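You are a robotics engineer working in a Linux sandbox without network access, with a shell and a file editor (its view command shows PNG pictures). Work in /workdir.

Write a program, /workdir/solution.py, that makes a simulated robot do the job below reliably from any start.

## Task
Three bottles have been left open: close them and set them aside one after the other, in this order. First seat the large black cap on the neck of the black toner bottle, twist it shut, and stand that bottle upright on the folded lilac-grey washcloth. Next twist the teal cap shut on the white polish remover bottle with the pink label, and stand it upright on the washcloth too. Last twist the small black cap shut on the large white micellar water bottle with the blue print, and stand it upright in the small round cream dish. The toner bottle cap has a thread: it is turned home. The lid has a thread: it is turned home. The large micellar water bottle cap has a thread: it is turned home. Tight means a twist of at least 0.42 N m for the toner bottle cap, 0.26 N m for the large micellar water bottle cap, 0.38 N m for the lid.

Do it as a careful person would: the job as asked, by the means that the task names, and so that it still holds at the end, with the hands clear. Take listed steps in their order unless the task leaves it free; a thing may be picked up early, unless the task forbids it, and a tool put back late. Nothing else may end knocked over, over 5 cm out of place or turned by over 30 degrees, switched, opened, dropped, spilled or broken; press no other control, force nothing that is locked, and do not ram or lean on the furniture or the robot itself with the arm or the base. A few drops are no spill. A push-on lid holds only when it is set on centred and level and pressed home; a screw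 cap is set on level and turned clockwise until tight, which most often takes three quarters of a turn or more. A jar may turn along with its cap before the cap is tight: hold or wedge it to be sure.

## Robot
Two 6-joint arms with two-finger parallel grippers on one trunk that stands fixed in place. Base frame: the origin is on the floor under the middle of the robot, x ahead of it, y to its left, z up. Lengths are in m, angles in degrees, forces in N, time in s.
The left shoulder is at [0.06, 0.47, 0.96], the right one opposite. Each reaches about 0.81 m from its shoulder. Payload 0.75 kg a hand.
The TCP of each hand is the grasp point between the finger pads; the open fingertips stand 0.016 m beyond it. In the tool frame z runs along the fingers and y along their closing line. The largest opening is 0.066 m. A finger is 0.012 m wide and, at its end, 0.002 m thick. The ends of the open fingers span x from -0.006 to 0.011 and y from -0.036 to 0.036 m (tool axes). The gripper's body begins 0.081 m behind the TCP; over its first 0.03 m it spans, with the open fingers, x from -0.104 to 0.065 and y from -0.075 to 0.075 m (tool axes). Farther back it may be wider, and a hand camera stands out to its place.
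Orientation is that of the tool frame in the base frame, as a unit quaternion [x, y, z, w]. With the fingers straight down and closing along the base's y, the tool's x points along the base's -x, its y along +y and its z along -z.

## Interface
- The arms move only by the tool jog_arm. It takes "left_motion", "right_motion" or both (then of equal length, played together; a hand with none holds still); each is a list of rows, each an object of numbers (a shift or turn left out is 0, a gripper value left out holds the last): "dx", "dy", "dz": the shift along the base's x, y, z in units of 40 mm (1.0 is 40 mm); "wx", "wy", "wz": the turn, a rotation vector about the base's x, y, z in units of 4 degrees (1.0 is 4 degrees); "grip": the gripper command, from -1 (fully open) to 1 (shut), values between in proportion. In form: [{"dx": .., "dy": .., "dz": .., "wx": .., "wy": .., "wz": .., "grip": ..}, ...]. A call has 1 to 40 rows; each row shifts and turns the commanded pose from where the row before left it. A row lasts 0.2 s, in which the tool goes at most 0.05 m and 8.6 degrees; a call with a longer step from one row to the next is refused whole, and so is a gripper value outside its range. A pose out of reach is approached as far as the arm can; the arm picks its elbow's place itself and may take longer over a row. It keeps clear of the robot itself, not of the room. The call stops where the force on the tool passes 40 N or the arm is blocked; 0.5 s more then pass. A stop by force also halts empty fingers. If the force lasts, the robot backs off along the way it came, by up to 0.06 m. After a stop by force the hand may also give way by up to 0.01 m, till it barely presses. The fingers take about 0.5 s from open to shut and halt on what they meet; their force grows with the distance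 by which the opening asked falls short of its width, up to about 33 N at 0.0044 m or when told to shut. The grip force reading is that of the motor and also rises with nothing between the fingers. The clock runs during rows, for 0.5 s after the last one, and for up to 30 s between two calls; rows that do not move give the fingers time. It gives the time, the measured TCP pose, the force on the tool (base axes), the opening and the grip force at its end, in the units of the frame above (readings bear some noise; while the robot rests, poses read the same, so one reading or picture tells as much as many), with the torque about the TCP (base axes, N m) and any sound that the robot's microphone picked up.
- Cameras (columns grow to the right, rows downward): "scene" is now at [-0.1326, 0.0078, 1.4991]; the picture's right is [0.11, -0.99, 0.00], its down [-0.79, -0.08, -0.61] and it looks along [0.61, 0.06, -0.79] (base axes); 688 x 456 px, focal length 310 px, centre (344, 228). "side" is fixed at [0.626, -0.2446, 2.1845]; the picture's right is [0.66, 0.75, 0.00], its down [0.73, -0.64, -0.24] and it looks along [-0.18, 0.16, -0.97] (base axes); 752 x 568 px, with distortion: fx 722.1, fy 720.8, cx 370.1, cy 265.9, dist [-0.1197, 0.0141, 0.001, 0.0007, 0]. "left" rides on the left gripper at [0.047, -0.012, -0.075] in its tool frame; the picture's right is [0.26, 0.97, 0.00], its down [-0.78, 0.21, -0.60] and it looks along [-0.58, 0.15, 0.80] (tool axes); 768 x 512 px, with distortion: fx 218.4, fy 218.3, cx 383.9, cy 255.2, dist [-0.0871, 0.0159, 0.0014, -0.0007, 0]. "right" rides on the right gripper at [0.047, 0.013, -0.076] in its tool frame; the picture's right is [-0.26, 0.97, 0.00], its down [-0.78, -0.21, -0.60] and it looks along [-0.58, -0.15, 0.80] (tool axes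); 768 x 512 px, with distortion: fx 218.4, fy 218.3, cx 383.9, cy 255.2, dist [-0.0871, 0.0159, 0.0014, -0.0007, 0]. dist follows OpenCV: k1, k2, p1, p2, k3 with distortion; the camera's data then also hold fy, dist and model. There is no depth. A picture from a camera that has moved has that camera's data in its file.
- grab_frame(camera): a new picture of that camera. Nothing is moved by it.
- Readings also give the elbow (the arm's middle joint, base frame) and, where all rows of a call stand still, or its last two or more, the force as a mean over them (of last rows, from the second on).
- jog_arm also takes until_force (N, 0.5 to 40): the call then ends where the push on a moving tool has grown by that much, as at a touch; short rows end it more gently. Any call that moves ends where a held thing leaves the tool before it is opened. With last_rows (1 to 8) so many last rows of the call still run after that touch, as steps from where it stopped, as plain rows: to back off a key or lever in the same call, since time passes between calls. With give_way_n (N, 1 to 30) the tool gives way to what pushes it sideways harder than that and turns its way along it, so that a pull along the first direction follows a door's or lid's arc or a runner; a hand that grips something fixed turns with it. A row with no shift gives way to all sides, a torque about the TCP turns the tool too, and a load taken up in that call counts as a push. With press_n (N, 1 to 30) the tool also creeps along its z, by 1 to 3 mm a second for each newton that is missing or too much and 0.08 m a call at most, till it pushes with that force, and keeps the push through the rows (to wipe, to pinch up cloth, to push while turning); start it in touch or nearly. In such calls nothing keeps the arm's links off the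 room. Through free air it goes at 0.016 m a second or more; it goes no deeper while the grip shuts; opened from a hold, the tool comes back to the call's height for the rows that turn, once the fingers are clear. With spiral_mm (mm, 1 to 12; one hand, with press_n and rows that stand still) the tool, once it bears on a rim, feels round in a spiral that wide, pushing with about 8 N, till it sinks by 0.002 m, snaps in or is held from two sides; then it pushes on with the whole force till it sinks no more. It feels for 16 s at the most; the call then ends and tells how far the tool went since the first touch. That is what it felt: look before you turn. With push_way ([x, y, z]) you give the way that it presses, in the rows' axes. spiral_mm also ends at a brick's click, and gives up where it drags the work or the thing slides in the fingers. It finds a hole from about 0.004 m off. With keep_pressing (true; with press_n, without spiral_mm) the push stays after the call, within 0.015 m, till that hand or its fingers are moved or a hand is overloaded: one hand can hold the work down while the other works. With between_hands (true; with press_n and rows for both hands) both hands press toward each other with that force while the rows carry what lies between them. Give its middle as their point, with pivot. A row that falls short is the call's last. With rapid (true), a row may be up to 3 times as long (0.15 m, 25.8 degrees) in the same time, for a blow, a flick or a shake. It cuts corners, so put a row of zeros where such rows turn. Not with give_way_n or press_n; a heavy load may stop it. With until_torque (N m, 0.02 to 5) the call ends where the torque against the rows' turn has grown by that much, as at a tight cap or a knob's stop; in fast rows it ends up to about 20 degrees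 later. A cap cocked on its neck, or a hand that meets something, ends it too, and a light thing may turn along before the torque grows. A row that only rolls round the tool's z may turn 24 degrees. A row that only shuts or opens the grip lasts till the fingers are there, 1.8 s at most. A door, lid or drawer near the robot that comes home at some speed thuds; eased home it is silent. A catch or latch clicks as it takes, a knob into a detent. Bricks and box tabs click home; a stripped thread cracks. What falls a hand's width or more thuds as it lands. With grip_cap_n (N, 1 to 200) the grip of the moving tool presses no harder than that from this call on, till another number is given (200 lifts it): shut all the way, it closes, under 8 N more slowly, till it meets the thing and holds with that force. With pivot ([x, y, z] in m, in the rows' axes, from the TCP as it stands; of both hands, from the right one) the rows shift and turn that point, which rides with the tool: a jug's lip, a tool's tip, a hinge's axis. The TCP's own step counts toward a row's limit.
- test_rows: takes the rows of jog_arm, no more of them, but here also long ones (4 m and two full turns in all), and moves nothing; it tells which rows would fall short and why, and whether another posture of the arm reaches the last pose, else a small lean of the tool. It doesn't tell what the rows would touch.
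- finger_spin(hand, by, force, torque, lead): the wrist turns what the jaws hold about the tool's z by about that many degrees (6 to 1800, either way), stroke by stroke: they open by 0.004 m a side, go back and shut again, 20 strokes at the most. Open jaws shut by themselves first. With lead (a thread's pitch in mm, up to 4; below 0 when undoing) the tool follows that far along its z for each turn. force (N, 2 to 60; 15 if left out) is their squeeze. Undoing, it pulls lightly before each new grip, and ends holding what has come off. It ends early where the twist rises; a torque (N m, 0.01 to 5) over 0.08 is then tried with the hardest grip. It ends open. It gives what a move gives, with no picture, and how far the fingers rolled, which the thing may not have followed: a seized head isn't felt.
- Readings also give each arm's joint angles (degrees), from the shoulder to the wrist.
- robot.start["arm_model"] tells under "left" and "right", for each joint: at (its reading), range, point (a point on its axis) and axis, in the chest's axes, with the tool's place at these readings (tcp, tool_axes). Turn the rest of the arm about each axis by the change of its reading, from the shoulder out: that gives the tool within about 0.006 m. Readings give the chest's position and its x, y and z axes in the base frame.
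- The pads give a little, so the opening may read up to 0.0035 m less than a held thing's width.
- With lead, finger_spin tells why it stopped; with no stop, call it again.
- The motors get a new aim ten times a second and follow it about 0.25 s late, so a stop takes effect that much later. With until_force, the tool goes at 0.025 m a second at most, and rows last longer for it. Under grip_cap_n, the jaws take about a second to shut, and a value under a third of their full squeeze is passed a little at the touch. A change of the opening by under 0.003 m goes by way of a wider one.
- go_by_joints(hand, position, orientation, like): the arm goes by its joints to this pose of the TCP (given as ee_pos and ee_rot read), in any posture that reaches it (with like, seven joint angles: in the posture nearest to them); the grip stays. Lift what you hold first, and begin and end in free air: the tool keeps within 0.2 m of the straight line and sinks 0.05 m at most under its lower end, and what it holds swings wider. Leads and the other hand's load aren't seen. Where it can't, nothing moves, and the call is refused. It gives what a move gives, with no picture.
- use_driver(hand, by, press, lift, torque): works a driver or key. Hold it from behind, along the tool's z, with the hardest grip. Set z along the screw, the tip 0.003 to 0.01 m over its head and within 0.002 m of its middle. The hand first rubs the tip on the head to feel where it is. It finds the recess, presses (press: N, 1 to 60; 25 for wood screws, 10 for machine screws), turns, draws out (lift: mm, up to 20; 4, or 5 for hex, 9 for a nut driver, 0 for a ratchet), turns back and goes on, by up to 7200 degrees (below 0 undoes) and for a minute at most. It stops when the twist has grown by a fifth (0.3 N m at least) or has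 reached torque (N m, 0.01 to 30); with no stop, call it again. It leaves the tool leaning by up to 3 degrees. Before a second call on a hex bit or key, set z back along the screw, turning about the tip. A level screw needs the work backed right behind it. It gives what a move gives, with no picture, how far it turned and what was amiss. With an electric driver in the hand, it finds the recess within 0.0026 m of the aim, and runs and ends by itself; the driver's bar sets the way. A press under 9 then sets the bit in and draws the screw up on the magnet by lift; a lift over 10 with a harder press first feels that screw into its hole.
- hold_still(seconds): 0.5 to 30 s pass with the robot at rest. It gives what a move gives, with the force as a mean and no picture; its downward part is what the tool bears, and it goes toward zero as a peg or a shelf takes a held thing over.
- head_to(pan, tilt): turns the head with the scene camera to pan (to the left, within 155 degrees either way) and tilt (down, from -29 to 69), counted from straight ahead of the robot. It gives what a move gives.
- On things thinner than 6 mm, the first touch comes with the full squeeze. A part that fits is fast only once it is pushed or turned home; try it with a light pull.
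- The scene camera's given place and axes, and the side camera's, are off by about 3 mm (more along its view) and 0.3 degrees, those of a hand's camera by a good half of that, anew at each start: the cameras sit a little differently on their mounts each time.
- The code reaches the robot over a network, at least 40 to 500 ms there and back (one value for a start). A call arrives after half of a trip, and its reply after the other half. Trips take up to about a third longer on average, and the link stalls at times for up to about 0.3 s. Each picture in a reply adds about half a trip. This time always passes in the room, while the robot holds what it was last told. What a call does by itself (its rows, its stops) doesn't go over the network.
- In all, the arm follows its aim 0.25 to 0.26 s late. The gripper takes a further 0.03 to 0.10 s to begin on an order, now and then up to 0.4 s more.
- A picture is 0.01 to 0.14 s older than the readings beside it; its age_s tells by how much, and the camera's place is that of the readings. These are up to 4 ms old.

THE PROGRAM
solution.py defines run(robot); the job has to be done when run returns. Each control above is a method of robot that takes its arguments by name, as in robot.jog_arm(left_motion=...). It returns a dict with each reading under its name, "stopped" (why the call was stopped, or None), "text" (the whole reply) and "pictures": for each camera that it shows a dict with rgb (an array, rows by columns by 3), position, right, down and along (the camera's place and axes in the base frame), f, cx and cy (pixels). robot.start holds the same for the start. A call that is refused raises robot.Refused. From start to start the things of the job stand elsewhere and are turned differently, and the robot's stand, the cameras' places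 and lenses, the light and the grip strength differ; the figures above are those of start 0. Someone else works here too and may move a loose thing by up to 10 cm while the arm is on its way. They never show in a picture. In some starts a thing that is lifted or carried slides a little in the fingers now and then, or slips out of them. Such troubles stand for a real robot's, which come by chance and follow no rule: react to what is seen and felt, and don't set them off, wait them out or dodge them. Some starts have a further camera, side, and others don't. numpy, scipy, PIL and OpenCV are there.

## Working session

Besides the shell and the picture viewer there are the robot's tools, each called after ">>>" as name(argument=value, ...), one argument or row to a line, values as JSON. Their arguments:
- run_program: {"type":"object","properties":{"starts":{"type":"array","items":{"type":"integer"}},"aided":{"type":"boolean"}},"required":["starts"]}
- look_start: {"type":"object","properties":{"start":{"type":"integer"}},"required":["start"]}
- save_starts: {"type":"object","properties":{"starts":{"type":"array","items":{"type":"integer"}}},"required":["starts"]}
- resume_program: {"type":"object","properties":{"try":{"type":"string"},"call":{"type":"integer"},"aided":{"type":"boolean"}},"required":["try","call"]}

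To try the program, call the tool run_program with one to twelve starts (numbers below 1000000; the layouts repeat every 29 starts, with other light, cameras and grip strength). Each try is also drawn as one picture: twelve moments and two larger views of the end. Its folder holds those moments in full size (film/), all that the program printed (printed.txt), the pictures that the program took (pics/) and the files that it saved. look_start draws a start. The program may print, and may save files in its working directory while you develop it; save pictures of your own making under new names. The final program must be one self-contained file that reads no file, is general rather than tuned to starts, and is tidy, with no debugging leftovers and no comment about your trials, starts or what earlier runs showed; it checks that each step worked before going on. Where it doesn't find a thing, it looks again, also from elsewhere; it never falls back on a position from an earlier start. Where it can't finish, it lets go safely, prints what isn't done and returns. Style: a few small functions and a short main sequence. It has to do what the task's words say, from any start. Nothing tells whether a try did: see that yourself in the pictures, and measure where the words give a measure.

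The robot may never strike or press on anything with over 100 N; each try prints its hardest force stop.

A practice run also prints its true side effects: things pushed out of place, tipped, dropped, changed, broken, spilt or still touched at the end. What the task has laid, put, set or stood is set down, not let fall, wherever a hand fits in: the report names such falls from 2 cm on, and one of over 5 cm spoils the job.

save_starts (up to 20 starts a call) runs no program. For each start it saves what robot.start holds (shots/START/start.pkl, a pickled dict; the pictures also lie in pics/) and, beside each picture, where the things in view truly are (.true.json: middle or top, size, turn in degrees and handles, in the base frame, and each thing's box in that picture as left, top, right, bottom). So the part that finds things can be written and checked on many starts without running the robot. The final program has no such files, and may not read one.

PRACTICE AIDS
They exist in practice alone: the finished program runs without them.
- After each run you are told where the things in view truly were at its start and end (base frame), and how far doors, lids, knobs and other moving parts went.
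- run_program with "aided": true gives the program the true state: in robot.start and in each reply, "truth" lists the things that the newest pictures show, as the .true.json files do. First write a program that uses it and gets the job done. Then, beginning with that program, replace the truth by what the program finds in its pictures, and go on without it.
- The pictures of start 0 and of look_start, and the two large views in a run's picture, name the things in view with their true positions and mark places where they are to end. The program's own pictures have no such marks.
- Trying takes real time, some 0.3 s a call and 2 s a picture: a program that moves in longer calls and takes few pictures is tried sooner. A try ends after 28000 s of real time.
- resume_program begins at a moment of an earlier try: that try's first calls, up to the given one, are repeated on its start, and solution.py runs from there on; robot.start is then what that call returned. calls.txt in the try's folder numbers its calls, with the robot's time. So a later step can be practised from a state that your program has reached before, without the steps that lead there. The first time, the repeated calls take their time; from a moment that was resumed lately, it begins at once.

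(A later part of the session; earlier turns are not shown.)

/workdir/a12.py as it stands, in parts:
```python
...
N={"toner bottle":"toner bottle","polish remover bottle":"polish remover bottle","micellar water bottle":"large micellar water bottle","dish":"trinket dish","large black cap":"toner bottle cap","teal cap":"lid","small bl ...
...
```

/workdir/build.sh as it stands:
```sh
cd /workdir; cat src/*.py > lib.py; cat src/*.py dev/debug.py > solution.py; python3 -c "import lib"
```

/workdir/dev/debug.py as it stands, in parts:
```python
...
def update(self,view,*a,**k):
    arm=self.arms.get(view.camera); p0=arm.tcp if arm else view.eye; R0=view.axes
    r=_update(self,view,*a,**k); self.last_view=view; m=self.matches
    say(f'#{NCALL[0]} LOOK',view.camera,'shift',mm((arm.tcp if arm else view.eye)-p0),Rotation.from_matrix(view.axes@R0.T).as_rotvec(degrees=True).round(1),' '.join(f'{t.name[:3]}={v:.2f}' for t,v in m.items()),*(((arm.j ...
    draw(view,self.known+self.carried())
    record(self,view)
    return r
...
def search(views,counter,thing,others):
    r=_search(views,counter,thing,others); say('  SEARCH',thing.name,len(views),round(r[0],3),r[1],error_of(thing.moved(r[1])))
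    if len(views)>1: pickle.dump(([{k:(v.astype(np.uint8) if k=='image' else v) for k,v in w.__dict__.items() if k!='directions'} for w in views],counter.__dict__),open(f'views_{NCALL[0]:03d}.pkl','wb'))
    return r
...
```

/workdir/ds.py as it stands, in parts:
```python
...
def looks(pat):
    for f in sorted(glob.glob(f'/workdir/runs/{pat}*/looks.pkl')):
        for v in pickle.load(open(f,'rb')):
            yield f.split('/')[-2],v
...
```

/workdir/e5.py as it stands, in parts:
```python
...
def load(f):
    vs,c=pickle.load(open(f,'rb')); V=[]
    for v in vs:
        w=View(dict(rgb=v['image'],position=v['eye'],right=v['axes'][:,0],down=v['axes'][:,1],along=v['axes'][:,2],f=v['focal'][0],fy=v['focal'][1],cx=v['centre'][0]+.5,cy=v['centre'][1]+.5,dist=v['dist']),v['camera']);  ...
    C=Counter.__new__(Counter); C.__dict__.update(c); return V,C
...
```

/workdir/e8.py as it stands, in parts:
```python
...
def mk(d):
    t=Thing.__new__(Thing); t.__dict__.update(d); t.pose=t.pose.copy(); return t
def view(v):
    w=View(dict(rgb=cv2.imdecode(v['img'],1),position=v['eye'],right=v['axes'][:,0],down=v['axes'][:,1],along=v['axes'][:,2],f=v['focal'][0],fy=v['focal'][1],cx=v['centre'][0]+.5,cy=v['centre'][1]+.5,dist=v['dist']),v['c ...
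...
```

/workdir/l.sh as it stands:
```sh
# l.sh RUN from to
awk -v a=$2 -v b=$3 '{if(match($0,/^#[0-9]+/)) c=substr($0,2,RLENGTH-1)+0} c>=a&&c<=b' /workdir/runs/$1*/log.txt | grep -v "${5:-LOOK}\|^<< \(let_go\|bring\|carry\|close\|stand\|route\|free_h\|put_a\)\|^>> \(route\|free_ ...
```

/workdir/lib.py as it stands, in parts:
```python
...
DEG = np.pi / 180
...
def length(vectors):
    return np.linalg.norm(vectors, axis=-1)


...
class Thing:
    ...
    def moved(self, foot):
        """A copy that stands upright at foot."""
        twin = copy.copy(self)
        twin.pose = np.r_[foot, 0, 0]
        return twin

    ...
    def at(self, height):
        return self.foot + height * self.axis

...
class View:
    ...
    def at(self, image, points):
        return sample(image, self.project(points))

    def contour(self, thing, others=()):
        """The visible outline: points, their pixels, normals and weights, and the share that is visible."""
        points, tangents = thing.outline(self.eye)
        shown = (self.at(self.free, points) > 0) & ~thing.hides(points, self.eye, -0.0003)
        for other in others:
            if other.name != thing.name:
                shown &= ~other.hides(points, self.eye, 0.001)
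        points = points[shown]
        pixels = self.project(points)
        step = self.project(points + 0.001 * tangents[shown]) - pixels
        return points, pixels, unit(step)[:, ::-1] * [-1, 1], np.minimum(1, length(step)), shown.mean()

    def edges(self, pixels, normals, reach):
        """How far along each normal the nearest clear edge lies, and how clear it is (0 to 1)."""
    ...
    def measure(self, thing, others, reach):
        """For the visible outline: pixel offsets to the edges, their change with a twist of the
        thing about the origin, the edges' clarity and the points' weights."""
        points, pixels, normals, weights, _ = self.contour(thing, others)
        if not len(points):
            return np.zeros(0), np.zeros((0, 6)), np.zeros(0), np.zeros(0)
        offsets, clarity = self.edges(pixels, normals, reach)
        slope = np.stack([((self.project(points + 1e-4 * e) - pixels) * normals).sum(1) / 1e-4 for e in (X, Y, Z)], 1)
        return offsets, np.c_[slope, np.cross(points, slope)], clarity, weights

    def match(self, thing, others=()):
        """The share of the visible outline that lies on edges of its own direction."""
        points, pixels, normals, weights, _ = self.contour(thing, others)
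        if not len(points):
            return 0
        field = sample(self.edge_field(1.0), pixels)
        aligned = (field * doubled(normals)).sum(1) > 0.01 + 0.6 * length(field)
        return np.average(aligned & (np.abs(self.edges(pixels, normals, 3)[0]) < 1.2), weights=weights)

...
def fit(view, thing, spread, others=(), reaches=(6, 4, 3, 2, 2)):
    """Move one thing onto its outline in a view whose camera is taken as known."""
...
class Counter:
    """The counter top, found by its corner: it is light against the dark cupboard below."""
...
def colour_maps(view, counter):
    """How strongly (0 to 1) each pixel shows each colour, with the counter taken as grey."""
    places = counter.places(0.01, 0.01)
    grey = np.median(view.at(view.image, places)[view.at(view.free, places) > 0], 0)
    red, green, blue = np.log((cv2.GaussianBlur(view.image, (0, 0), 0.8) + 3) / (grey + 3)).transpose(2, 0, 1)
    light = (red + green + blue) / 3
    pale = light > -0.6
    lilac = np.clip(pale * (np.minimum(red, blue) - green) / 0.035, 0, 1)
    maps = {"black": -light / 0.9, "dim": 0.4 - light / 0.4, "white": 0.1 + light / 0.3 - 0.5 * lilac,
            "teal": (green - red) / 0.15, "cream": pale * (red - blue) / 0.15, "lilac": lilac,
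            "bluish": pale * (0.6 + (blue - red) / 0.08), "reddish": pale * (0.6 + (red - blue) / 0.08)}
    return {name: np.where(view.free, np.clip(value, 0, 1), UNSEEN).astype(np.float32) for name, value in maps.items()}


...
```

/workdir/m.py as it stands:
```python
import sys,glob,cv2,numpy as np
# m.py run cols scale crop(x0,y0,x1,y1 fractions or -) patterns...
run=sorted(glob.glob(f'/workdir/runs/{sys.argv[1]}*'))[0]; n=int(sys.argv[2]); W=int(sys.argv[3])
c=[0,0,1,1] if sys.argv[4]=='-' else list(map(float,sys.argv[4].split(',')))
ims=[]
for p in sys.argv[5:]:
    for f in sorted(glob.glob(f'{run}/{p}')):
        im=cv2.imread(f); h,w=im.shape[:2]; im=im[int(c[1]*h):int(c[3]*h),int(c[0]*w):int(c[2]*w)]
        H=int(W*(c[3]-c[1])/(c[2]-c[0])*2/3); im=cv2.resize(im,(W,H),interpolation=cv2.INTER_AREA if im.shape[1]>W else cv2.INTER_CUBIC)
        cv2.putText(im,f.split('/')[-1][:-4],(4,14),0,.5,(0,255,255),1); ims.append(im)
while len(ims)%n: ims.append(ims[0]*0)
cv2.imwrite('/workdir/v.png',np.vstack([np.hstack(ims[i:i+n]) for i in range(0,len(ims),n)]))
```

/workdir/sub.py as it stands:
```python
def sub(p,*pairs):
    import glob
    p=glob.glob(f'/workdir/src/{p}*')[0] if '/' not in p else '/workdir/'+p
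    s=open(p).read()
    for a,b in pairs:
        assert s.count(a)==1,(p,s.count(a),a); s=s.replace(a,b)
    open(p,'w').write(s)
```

View /workdir/v.png

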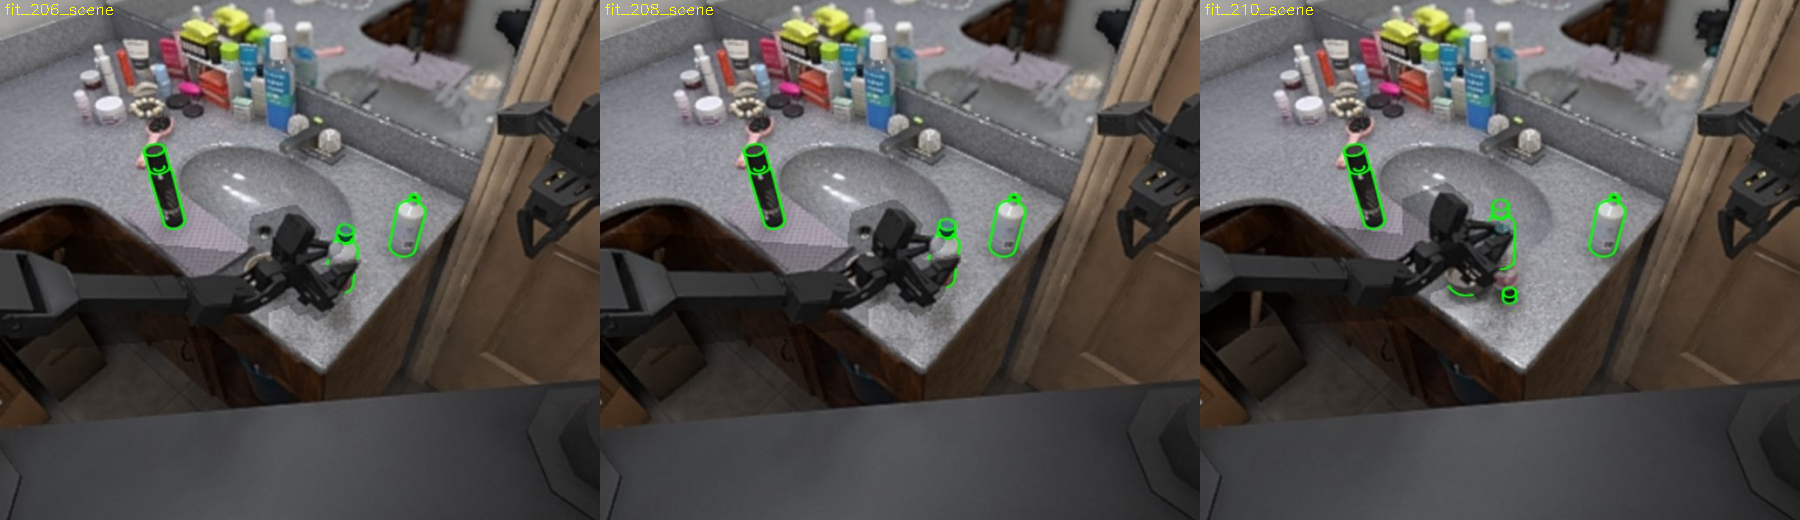

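```bash
cd /workdir && sh l.sh 029_start104 306 336 200 XXX | sed -E 's/ F \[[^]]*\] T\S+//; s/ q \[[^]]*\]//'; python3 - <<'EOF'
import pickle
p=None
for v in pickle.load(open('runs/029_start104/looks.pkl','rb')):
    t=v['truth']['trinket dish']
    if t['centre']!=p: print(v['n'],t['n'],t['centre'],t['yaw']); p=t['centre']
EOF
python3 m.py 029_start104 3 600 "0.25,0.15,0.75,0.8" 'fit_31[0-9]_scene*' 'fit_32[0-4]_scene*'
```

```text
#306 524s R4g p [.4163 -.1205 .9587] o .0657 .1
#307 526s R5 p [.417 -.1195 1.0507] o .0657 .0 miss [.6 .9 10.7]
#308 530s R17 p [.2503 -.3433 1.1068] o .0657 .1 miss [-1.7 .6 7.1]
>> stand #308 micellar water bottle
>> carry #308 micellar water bottle
#309 532s L5 p [.425 -.1251 .9337] o .0509 32.9 miss [3.6 3.2 -15.4]
#310 LOOK scene shift [-. -.1 . ] [. . -.] ton=.72 pol=.67
 HELD micellar water bottle True .70 [74.7 -2.5 12.3] [-.985 .023 -.173] foot [.4165 -.1272 .8649] err[-3.3 -5.6 -.1] yaw 71 tilt 1 z[.864 1.0]
#311 534s L2 p [.4231 -.1285 .9479] o .0509 32.9 miss [3.1 1.7 -.9]
#312 LOOK scene shift [-. -.1 . ] [. . -.] ton=.71 pol=.69
 HELD micellar water bottle True .81 [74.5 -.7 13.3] [-.984 .016 -.176] foot [.4174 -.1317 .8791] err[-1.7 -6. . ] yaw 70 tilt 0 z[.879 1.013]
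#313 537s L7 p [.4225 -.0477 .955] o .0509 32.9 miss [1. -1. 6.1]
#314 LOOK scene shift [-. -. .] [. . -.] dis=.21 ton=.72 pol=.66
 HELD micellar water bottle True .83 [74.7 .6 11.7] [-.986 .01 -.167] foot [.4179 -.049 .8861] err[-.4 -4.4 -.9] yaw 74 tilt 1 z[.886 1.021]
#315 540s L7 p [.4258 .0348 .9591] o .0509 32.9 miss [.2 .5 10.1]
#316 LOOK scene shift [-. -. .] [. -. -.] dis=.26 ton=.68
 HELD micellar water bottle True .81 [74.5 -.5 13. ] [-.984 .017 -.178] foot [.4222 .0318 .8902] err[.4 -5.3 -.9] yaw 79 tilt 1 z[.89 1.025]
#317 LOOK scene shift [-. -. .] [. -. -.] dis=.29 ton=.68
#318 LOOK right shift [. . .] [. . .] [-.3 .1 -.2 -.8 1.6 4.8] [.5 -1. . ]
!! work_on #318 the dish is not where it was
>> free_hands #318
>> put_away #318 micellar water bottle
#319 LOOK scene shift [-. -. .] [. -. -.] dis=.26 ton=.68
 HELD micellar water bottle True .78 [74.7 .9 11.5] [-.985 .011 -.17 ] foot [.4223 .0339 .8902] err[.5 -4.8 -.8] yaw 79 tilt 1 z[.89 1.025]
<< free_place #319 [.3454 -.0016 .82 ] | mic [.4223 .0339 .8902] err[.5 -4.8 -.8] yaw 79 tilt 1 z[.89 1.025]
>> carry #319 micellar water bottle
#320 544s L1 p [.4258 .036 .9597] o .0509 32.7 miss [-. 1.2 10.8]
#321 LOOK scene shift [-. -. .] [. -. -.] dis=.26 ton=.68
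 HELD micellar water bottle True .82 [74.7 .9 11.5] [-.986 .002 -.164] foot [.4225 .0351 .8908] err[.4 -4.3 -.2] yaw 79 tilt 1 z[.891 1.026]
#322 546s L1 p [.4247 .0355 .947] o .0509 33.3 miss [-.8 .5 -1.8]
#323 LOOK scene shift [-. -. .] [. -. .] dis=.26 ton=.69
 HELD micellar water bottle True .76 [74.6 2.3 12.7] [-.985 -.011 -.174] foot [.4224 .0358 .8781] err[1. -3.8 .1] yaw 79 tilt 0 z[.878 1.012]
#324 548s L4 p [.3858 .0156 .9489] o .0509 33.1 miss [-.3 .2 -.1]
#325 LOOK scene shift [-. -. .] [. . .] ton=.73 pol=.70
 HELD micellar water bottle True .75 [74.5 3.9 13.8] [-.983 -.017 -.181] foot [.3857 .0159 .8798] err[2.5 -3.2 -.2] yaw 75 tilt 0 z[.88 1.015]
#326 551s L4 p [.3453 -.0023 .9495] o .0509 33.0 miss [-.2 -. .4]
#327 LOOK scene shift [-. -. .] [. . .] ton=.74 pol=.70
 HELD micellar water bottle True .80 [74.6 2.1 12.9] [-.986 -.011 -.169] foot [.3438 -.0017 .8804] err[.9 -3.6 -.6] yaw 70 tilt 0 z[.881 1.016]
>> set_down #327 micellar water bottle
#328 MOVED trinket dish [.374 .055 .837] (#327) [.384 .074 .838] 2
#328 554s L7 p [.346 -.0036 .8974] o .0509 32.5 miss [-.7 -1.4 2.7]
#329 557s L12 PRESS p [.3466 -.0037 .8881] o .0509 32.4
>> let_go #329 micellar water bottle
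#330 558s L2 p [.3455 -.0043 .889] o .0509 32.3 miss [-1.1 -.6 .9]
#331 560s L4g p [.345 -.0046 .8892] o .0661 .1
#332 562s L4 p [.3146 .0445 .9052] o .0661 .1 miss [.8 -2. 5.8]
#333 563s L2 p [.3138 .0476 .9322] o .0661 .0 miss [-.1 1.1 4. ]
#334 564s L2 p [.2971 .0739 .9321] o .0661 .1 miss [. -.4 3.8]
<< set_down #334 | mic [.3458 -.0048 .82 ] err[2.8 -3.8 . ] yaw 70 tilt 0 z[.82 .954]
#335 567s L12 p [.4994 .475 1.018] o .0661 .0 miss [-1.8 2.1 3.9]
#336 568s R1 p [.2507 -.3441 1.1004] o .0657 .2 miss [-1.3 -.2 .9]
>> survey #336

8 8 [0.422, 0.037, 0.837] -45.0
267 267 [0.374, 0.055, 0.837] -45.0
337 337 [0.385, 0.074, 0.837] -40.0
```

View /workdir/v.png

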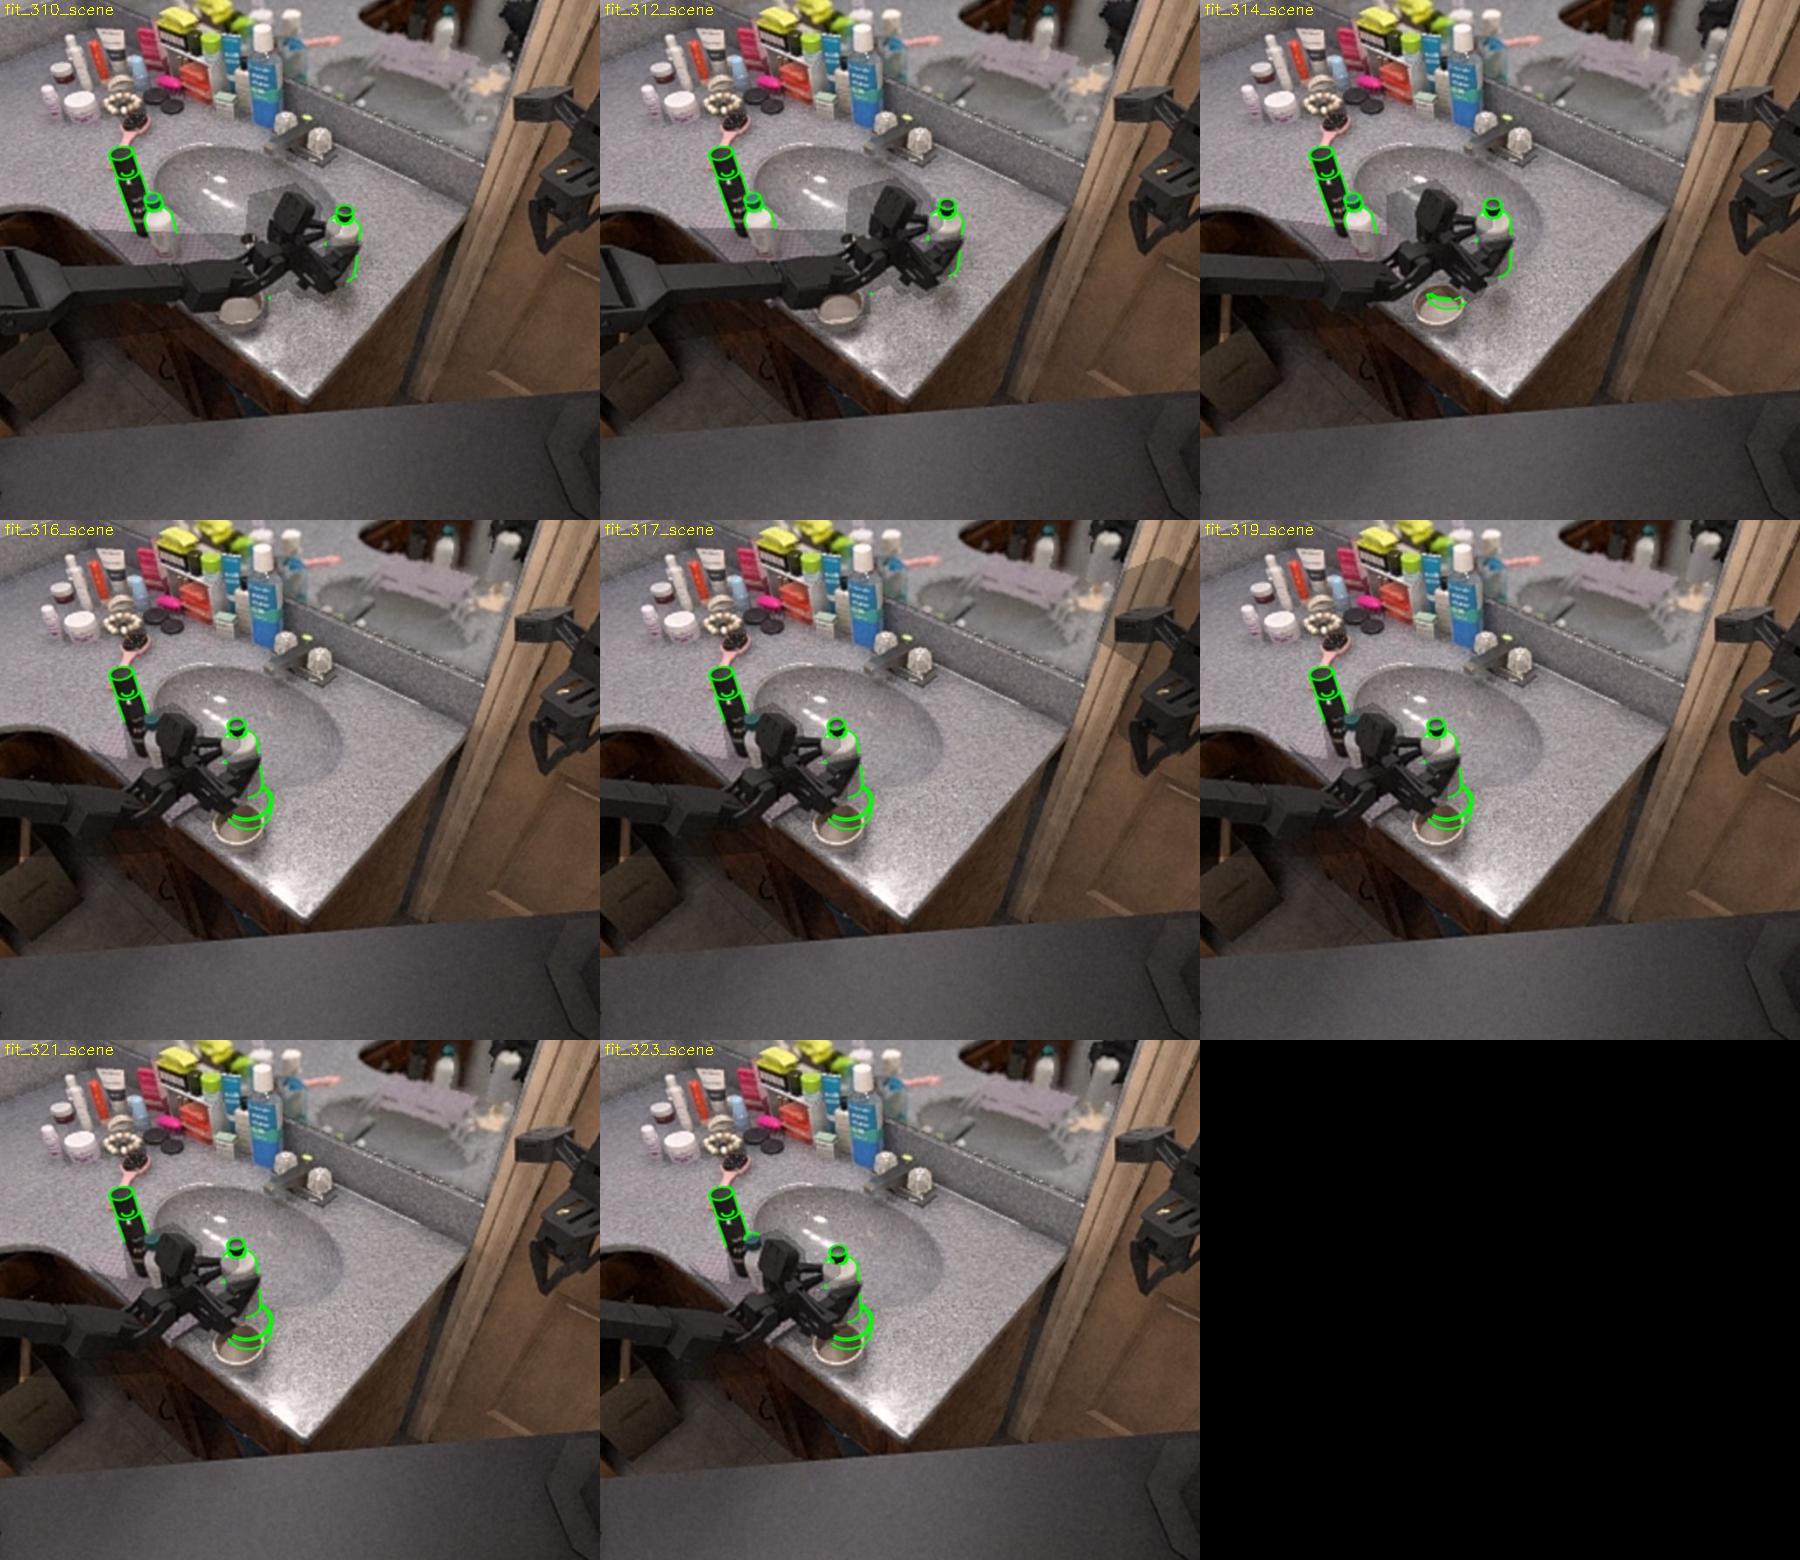

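```bash
cd /workdir && sh l.sh 029_start104 259 296 150 XXX | sed -E 's/ F \[.*//; s/shift \[[^]]*\] \[[^]]*\]//; s/(=...) \[.*/\1/' | grep -E "LOOK|>>|#26[0-9]" | cut -c1-80 | paste - - ; cat > e10.py <<'EOF'
# how often does a thing that has not moved fail to fit, by camera and visible share
from e8 import *
R={}
for d in sorted(glob.glob('runs/029*'))[:8]:
    for v in pickle.load(open(d+'/looks.pkl','rb')):
        w=view(v); K=[mk(k) for k in v['known']]; O=K+[mk(k) for k in v['carried']]
        for t in K:
            sh=w.contour(t,O)[4]
            if sh>.2:
                m=w.match(t,O); moved='104' in d and t.name=='dish' and 267<=v['n']<337
                R.setdefault((moved,v['cam'],bool(sh>.5)),[]).append(m)
for k,m in sorted(R.items()): m=np.array(m); print(k,len(m),(m<.45).sum(),(m<.35).sum(),m.max().round(2))
EOF
python3 e10.py
```

```text
>> let_go #259 micellar water bottle	#260 438s R2 p [.4143 -.121 .9164]
#261 440s R4g p [.4145 -.1208 .9169]	#262 442s R7 p [.4167 -.1185 1.0462]
<< set_down #262 | mic [.4156 -.1288 .82 ] err[-.4 -2.8 . ] yaw 70 tilt 0 z[.82 	#263 LOOK right  dis=.87 sma=.92 mic=.69
>> close #263 micellar water bottle small black cap	>> fetch_cap #263 micellar water bottle small black cap
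>> pick_up #263 small black cap	#264 445s R6 p [.3587 -.0305 1.043]
#265 LOOK right  dis=.98 sma=.93 ton=.80 pol=.65 mic=.68	#266 448s R9 p [.3583 -.0281 .872]
#267 LOOK right  dis=.16 sma=.80 ton=.83 pol=.68 mic=.67	#268 450s R1 p [.3572 -.0294 .8679]
#269 LOOK right  dis=.16 sma=.82 ton=.82 pol=.64 mic=.75	#275 LOOK right  dis=.11 pol=.62 mic=.74
>> hold #275 micellar water bottle	#277 LOOK left  dis=.13 pol=.26 mic=.78
#279 LOOK left  mic=.87	#281 LOOK left  mic=.78
#286 LOOK left  mic=.78	>> seat #291 micellar water bottle small black cap
#293 LOOK right  dis=.24 mic=.71	#295 LOOK right  dis=.25 mic=.75
>> feel_for_neck #296 micellar water bottle small black cap	
(False, 'left', False) 55 4 3 1.0
(False, 'left', True) 275 3 0 0.94
(False, 'right', False) 225 2 0 1.0
(False, 'right', True) 1241 3 3 1.0
(False, 'scene', False) 39 0 0 0.93
(False, 'scene', True) 609 8 1 0.99
(True, 'left', True) 1 1 1 0.12
(True, 'right', False) 2 2 2 0.19
(True, 'right', True) 3 3 3 0.16
(True, 'scene', False) 1 1 1 0.2
(True, 'scene', True) 5 5 5 0.28
```

```bash
cd /workdir && cat > e11.py <<'EOF'
# single-view search: true finds and false finds
from e8 import *
import time,warnings
rng=np.random.default_rng(int(sys.argv[1])); R=[]; t0=time.time()
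for d in sorted(glob.glob('runs/029*'))[int(sys.argv[1])::2]:
    if '104' in d: continue
    C=Counter.__new__(Counter); C.__dict__.update(pickle.load(open(sorted(glob.glob(d+'/world_*'))[0],'rb'))['counter'])
    L=pickle.load(open(d+'/looks.pkl','rb'))
    for v in rng.choice(L[:len(L)*3//4],12,replace=False):
        w=view(v); K=[mk(k) for k in v['known']]; H=[mk(k) for k in v['carried']]
        for t in K:
            sh=w.contour(t,K+H)[4]
            if t.closed or sh<.3: continue
            row=[t.name,v['cam'],sh]
            for O in ([k for k in K if k is not t]+H,K+H):
                like,foot=search([w],C,t,O); tw=t.moved(foot); m=fit(w,tw,[0.006,0.006,0.001,DEG,DEG],K+H); row+=[like,m,length(tw.foot-t.foot)]
            R.append(row)
print(len(R),time.time()-t0); pickle.dump(R,open(f'/tmp/e11_{sys.argv[1]}.pkl','wb'))
EOF
(OMP_NUM_THREADS=1 timeout 560 python3 e11.py 0 & OMP_NUM_THREADS=1 timeout 560 python3 e11.py 1; wait) 2>&1 | tail -5; cat > e12.py <<'EOF'
import pickle,numpy as np
R=pickle.load(open('/tmp/e11_0.pkl','rb'))+pickle.load(open('/tmp/e11_1.pkl','rb'))
for n in sorted({r[0] for r in R}):
    for c in ('right','left','scene'):
        A=np.array([r[2:] for r in R if r[:2]==[n,c]])
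        if not len(A): continue
        ok=A[:,3]<.012; F=np.r_[A[~ok][:,1:4],A[:,4:7]]; F=F[F[:,1]>.45]; N=F[F[:,2]<.12]
        print(n[:8],c,f'{ok.sum()}/{len(A)} like',np.percentile(A[ok,1],[0,10,50]).round(2),'match',np.percentile(A[ok,2],[0,10]).round(2),'| false',len(F),np.sort(F[:,0])[::-1][:3].round(2),'near',np.sort(N[:,0])[::-1][:3].round(2))
EOF
python3 e12.py
```

```text
  File "/workdir/lib.py", line 242, in at
    return sample(image, self.project(points))
  File "/workdir/lib.py", line 302, in sample
    table = np.asarray(pixels, np.float32).reshape(len(pixels), -1, 2)
ValueError: cannot reshape array of size 0 into shape (0,newaxis,2)Traceback (most recent call last):
  File "/workdir/e12.py", line 2, in <module>
    R=pickle.load(open('/tmp/e11_0.pkl','rb'))+pickle.load(open('/tmp/e11_1.pkl','rb'))
                  ~~~~^^^^^^^^^^^^^^^^^^^^^^^
FileNotFoundError: [Errno 2] No such file or directory: '/tmp/e11_0.pkl'
```

```bash
cd /workdir && python3 - <<'EOF'
from sub import sub
sub('30',('''    table = np.asarray(pixels, np.float32).reshape(len(pixels), -1, 2)
    return cv2.remap(image, table, None, cv2.INTER_LINEAR).reshape(pixels.shape[:-1] + image.shape[2:])
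''','''    shape = pixels.shape[:-1] + image.shape[2:]
    if not pixels.size:
        return np.zeros(shape)
    return cv2.remap(image, pixels.astype(np.float32).reshape(len(pixels), -1, 2), None, cv2.INTER_LINEAR).reshape(shape)
'''),
('''        if not len(points):
            return np.zeros(0), np.zeros((0, 6)), np.zeros(0), np.zeros(0)
''',''),
('''        points, pixels, normals, weights, _ = self.contour(thing, others)
        if not len(points):
            return 0
''','''        _, pixels, normals, weights, _ = self.contour(thing, others)
'''),
("return np.average(aligned & (np.abs(self.edges(pixels, normals, 3)[0]) < 1.2), weights=weights)","return (aligned & (np.abs(self.edges(pixels, normals, 3)[0]) < 1.2)) @ weights / (weights.sum() + 1e-9)"),
("shown.mean()","len(points) / max(1, len(shown))"))
sub('35',("grey = np.median(view.at(view.image, places)[view.at(view.free, places) > 0], 0)","grey = np.median([*view.at(view.image, places)[view.at(view.free, places) > 0], view.image.mean((0, 1))], 0)"))
EOF
sh build.sh; (OMP_NUM_THREADS=1 timeout 570 python3 e11.py 0 & OMP_NUM_THREADS=1 timeout 570 python3 e11.py 1; wait) 2>&1 | tail -5; python3 e12.py
```

```text
214 120.33388662338257
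270 146.11234045028687
dish right 66/68 like [0.07 0.14 0.45] match [0.54 0.77] | false 8 [0.08 0.07 0.07] near [0.08 0.07 0.07]
dish left 4/5 like [0.04 0.17 0.52] match [0.37 0.47] | false 5 [0.15 0.11 0.1 ] near [0.15 0.11 0.1 ]
dish scene 22/23 like [0.16 0.2  0.49] match [0.61 0.65] | false 20 [0.09 0.09 0.09] near [0.09 0.09 0.09]
large bl right 19/19 like [0.22 0.29 0.34] match [0.76 0.82] | false 3 [0.07 0.06 0.05] near [0.05]
large bl scene 1/1 like [0.59 0.59 0.59] match [0.97 0.97] | false 0 [] near []
micellar right 38/47 like [0.02 0.02 0.17] match [0.6  0.63] | false 1 [0.01] near [0.01]Traceback (most recent call last):
  File "/workdir/e12.py", line 8, in <module>
    print(n[:8],c,f'{ok.sum()}/{len(A)} like',np.percentile(A[ok,1],[0,10,50]).round(2),'match',np.percentile(A[ok,2],[0,10]).round(2),'| false',len(F),np.sort(F[:,0])[::-1][:3].round(2),'near',np.sort(N[:,0])[::-1][:3].round(2))
                                              ~~~~~~~~~~~~~^^^^^^^^^^^^^^^^^^^
    return _quantile_unchecked(
        a, q, axis, out, overwrite_input, method, keepdims, weights)
    return _ureduce(a,
                    func=_quantile_ureduce_func,
    ...<5 lines>...
                    overwrite_input=overwrite_input,
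                    method=method)
    r = func(a, **kwargs)
    result = _quantile(arr,
                       quantiles=q,
    ...<2 lines>...
                       out=out,
                       weights=wgt)
    slices_having_nans = np.isnan(arr[-1, ...])
                                  ~~~^^^^^^^^^
IndexError: index -1 is out of bounds for axis 0 with size 0
```

```bash
cd /workdir && sed -i 's/        print(n\[:8\]/        if not ok.any(): print(n,c,0,len(A),F[:,0].round(2)); continue\n        print(n[:8]/' e12.py && python3 e12.py | tail -14
```

```text
micellar water bottle left 0 10 [0.04 0.03 0.01 0.01 0.01 0.01]
micellar scene 32/32 like [0.12 0.14 0.17] match [0.49 0.51] | false 1 [0.] near []
polish r right 25/37 like [0.03 0.04 0.14] match [0.26 0.73] | false 1 [0.02] near []
polish r left 11/16 like [0.02 0.02 0.05] match [0.39 0.65] | false 2 [0.01 0.01] near [0.01 0.01]
polish r scene 15/15 like [0.01 0.13 0.23] match [0.48 0.51] | false 0 [] near []
small bl right 66/72 like [0.13 0.28 0.38] match [0.43 0.86] | false 17 [0.66 0.66 0.35] near [0.3  0.3  0.15]
small bl left 9/13 like [0.14 0.22 0.33] match [0.79 0.81] | false 0 [] near []
small bl scene 26/26 like [0.38 0.38 0.46] match [0.78 0.84] | false 6 [0.11 0.1  0.08] near [0.11 0.08 0.06]
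teal cap right 47/49 like [0.1  0.18 0.5 ] match [0.41 0.84] | false 23 [0.14 0.13 0.13] near [0.13 0.13 0.07]
teal cap left 1/1 like [0.34 0.34 0.34] match [0.88 0.88] | false 0 [] near []
teal cap scene 19/19 like [0.31 0.33 0.44] match [0.35 0.5 ] | false 8 [0.06 0.04 0.04] near [0.06 0.04 0.04]
toner bo right 20/23 like [0.02 0.04 0.25] match [0.53 0.6 ] | false 1 [0.09] near []
toner bo left 7/7 like [0.16 0.2  0.32] match [0.79 0.8 ] | false 1 [0.] near []
toner bo scene 1/1 like [0.42 0.42 0.42] match [0.81 0.81] | false 0 [] near []
```

```bash
cd /workdir && grep -H "^!! \(carry\|fetch_cap\|seat\|take\|hold\|pick_up\)" runs/02*/log.txt | cut -c6-120 | awk -F/ '{if(c[$1]++<3)print}'; python3 - <<'EOF'
import glob,re,numpy as np
# grip force dips while holding
for d in sorted(glob.glob('runs/02[6-9]*')):
    last={}
    for l in open(d+'/log.txt'):
        m=re.match(r'#(\d+) \d+s ([LR])\d+(g?) .* o (\S+) (\S+) q',l)
        if not m: continue
        o,f=float(m[4]),float(m[5]); p=last.get(m[2])
        if p and not m[3] and p[1]>20 and (f<22 or abs(o-p[0])>.002): print(d[5:],m[1],m[2],p,(o,f))
        last[m[2]]=o,f
EOF
```

```text
021_start2/log.txt:!! seat #53 the large black cap has slipped
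021_start2/log.txt:!! carry #415 the right hand does not hold the micellar water bottle
021_start6/log.txt:!! carry #121 the right hand does not hold the polish remover bottle
021_start6/log.txt:!! seat #197 the teal cap has slipped
021_start6/log.txt:!! seat #275 the teal cap has slipped
022_start5/log.txt:!! carry #226 the right hand has no firm hold of the micellar water bottle
027_start13/log.txt:!! carry #212 the right hand has no firm hold of the micellar water bottle
027_start14/log.txt:!! carry #28 the right hand has no firm hold of the toner bottle
027_start14/log.txt:!! take #94 the left hand has no firm hold of the toner bottle
027_start19/log.txt:!! take #120 something is in the way of the right hand
027_start19/log.txt:!! fetch_cap #120 something is in the way of the right hand
027_start20/log.txt:!! take #46 the left hand has no firm hold of the toner bottle
027_start22/log.txt:!! take #44 the left hand has no firm hold of the toner bottle
028_start13/log.txt:!! carry #110 the right hand has no firm hold of the polish remover bottle
029_start104/log.txt:!! carry #168 the left hand has no firm hold of the polish remover bottle
029_start104/log.txt:!! carry #174 the left hand has no firm hold of the polish remover bottle
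029_start110/log.txt:!! carry #111 the right hand has no firm hold of the polish remover bottle
029_start110/log.txt:!! carry #209 the left hand has no firm hold of the polish remover bottle
029_start110/log.txt:!! carry #211 the left hand has no firm hold of the polish remover bottle
027_start13 212 R (0.0528, 33.0) (0.0179, 32.9)
027_start14 28 R (0.0429, 32.8) (0.0257, 24.9)
027_start14 31 R (0.0257, 24.9) (0.0175, 33.1)
028_start13 109 R (0.047, 33.0) (0.0371, 0.3)
029_start104 168 L (0.0441, 33.5) (0.0239, 33.3)
029_start110 111 R (0.0471, 32.7) (0.0251, 29.3)
029_start110 114 R (0.0251, 29.3) (0.0223, 27.2)
029_start110 209 L (0.0446, 32.3) (0.0257, 32.7)
```

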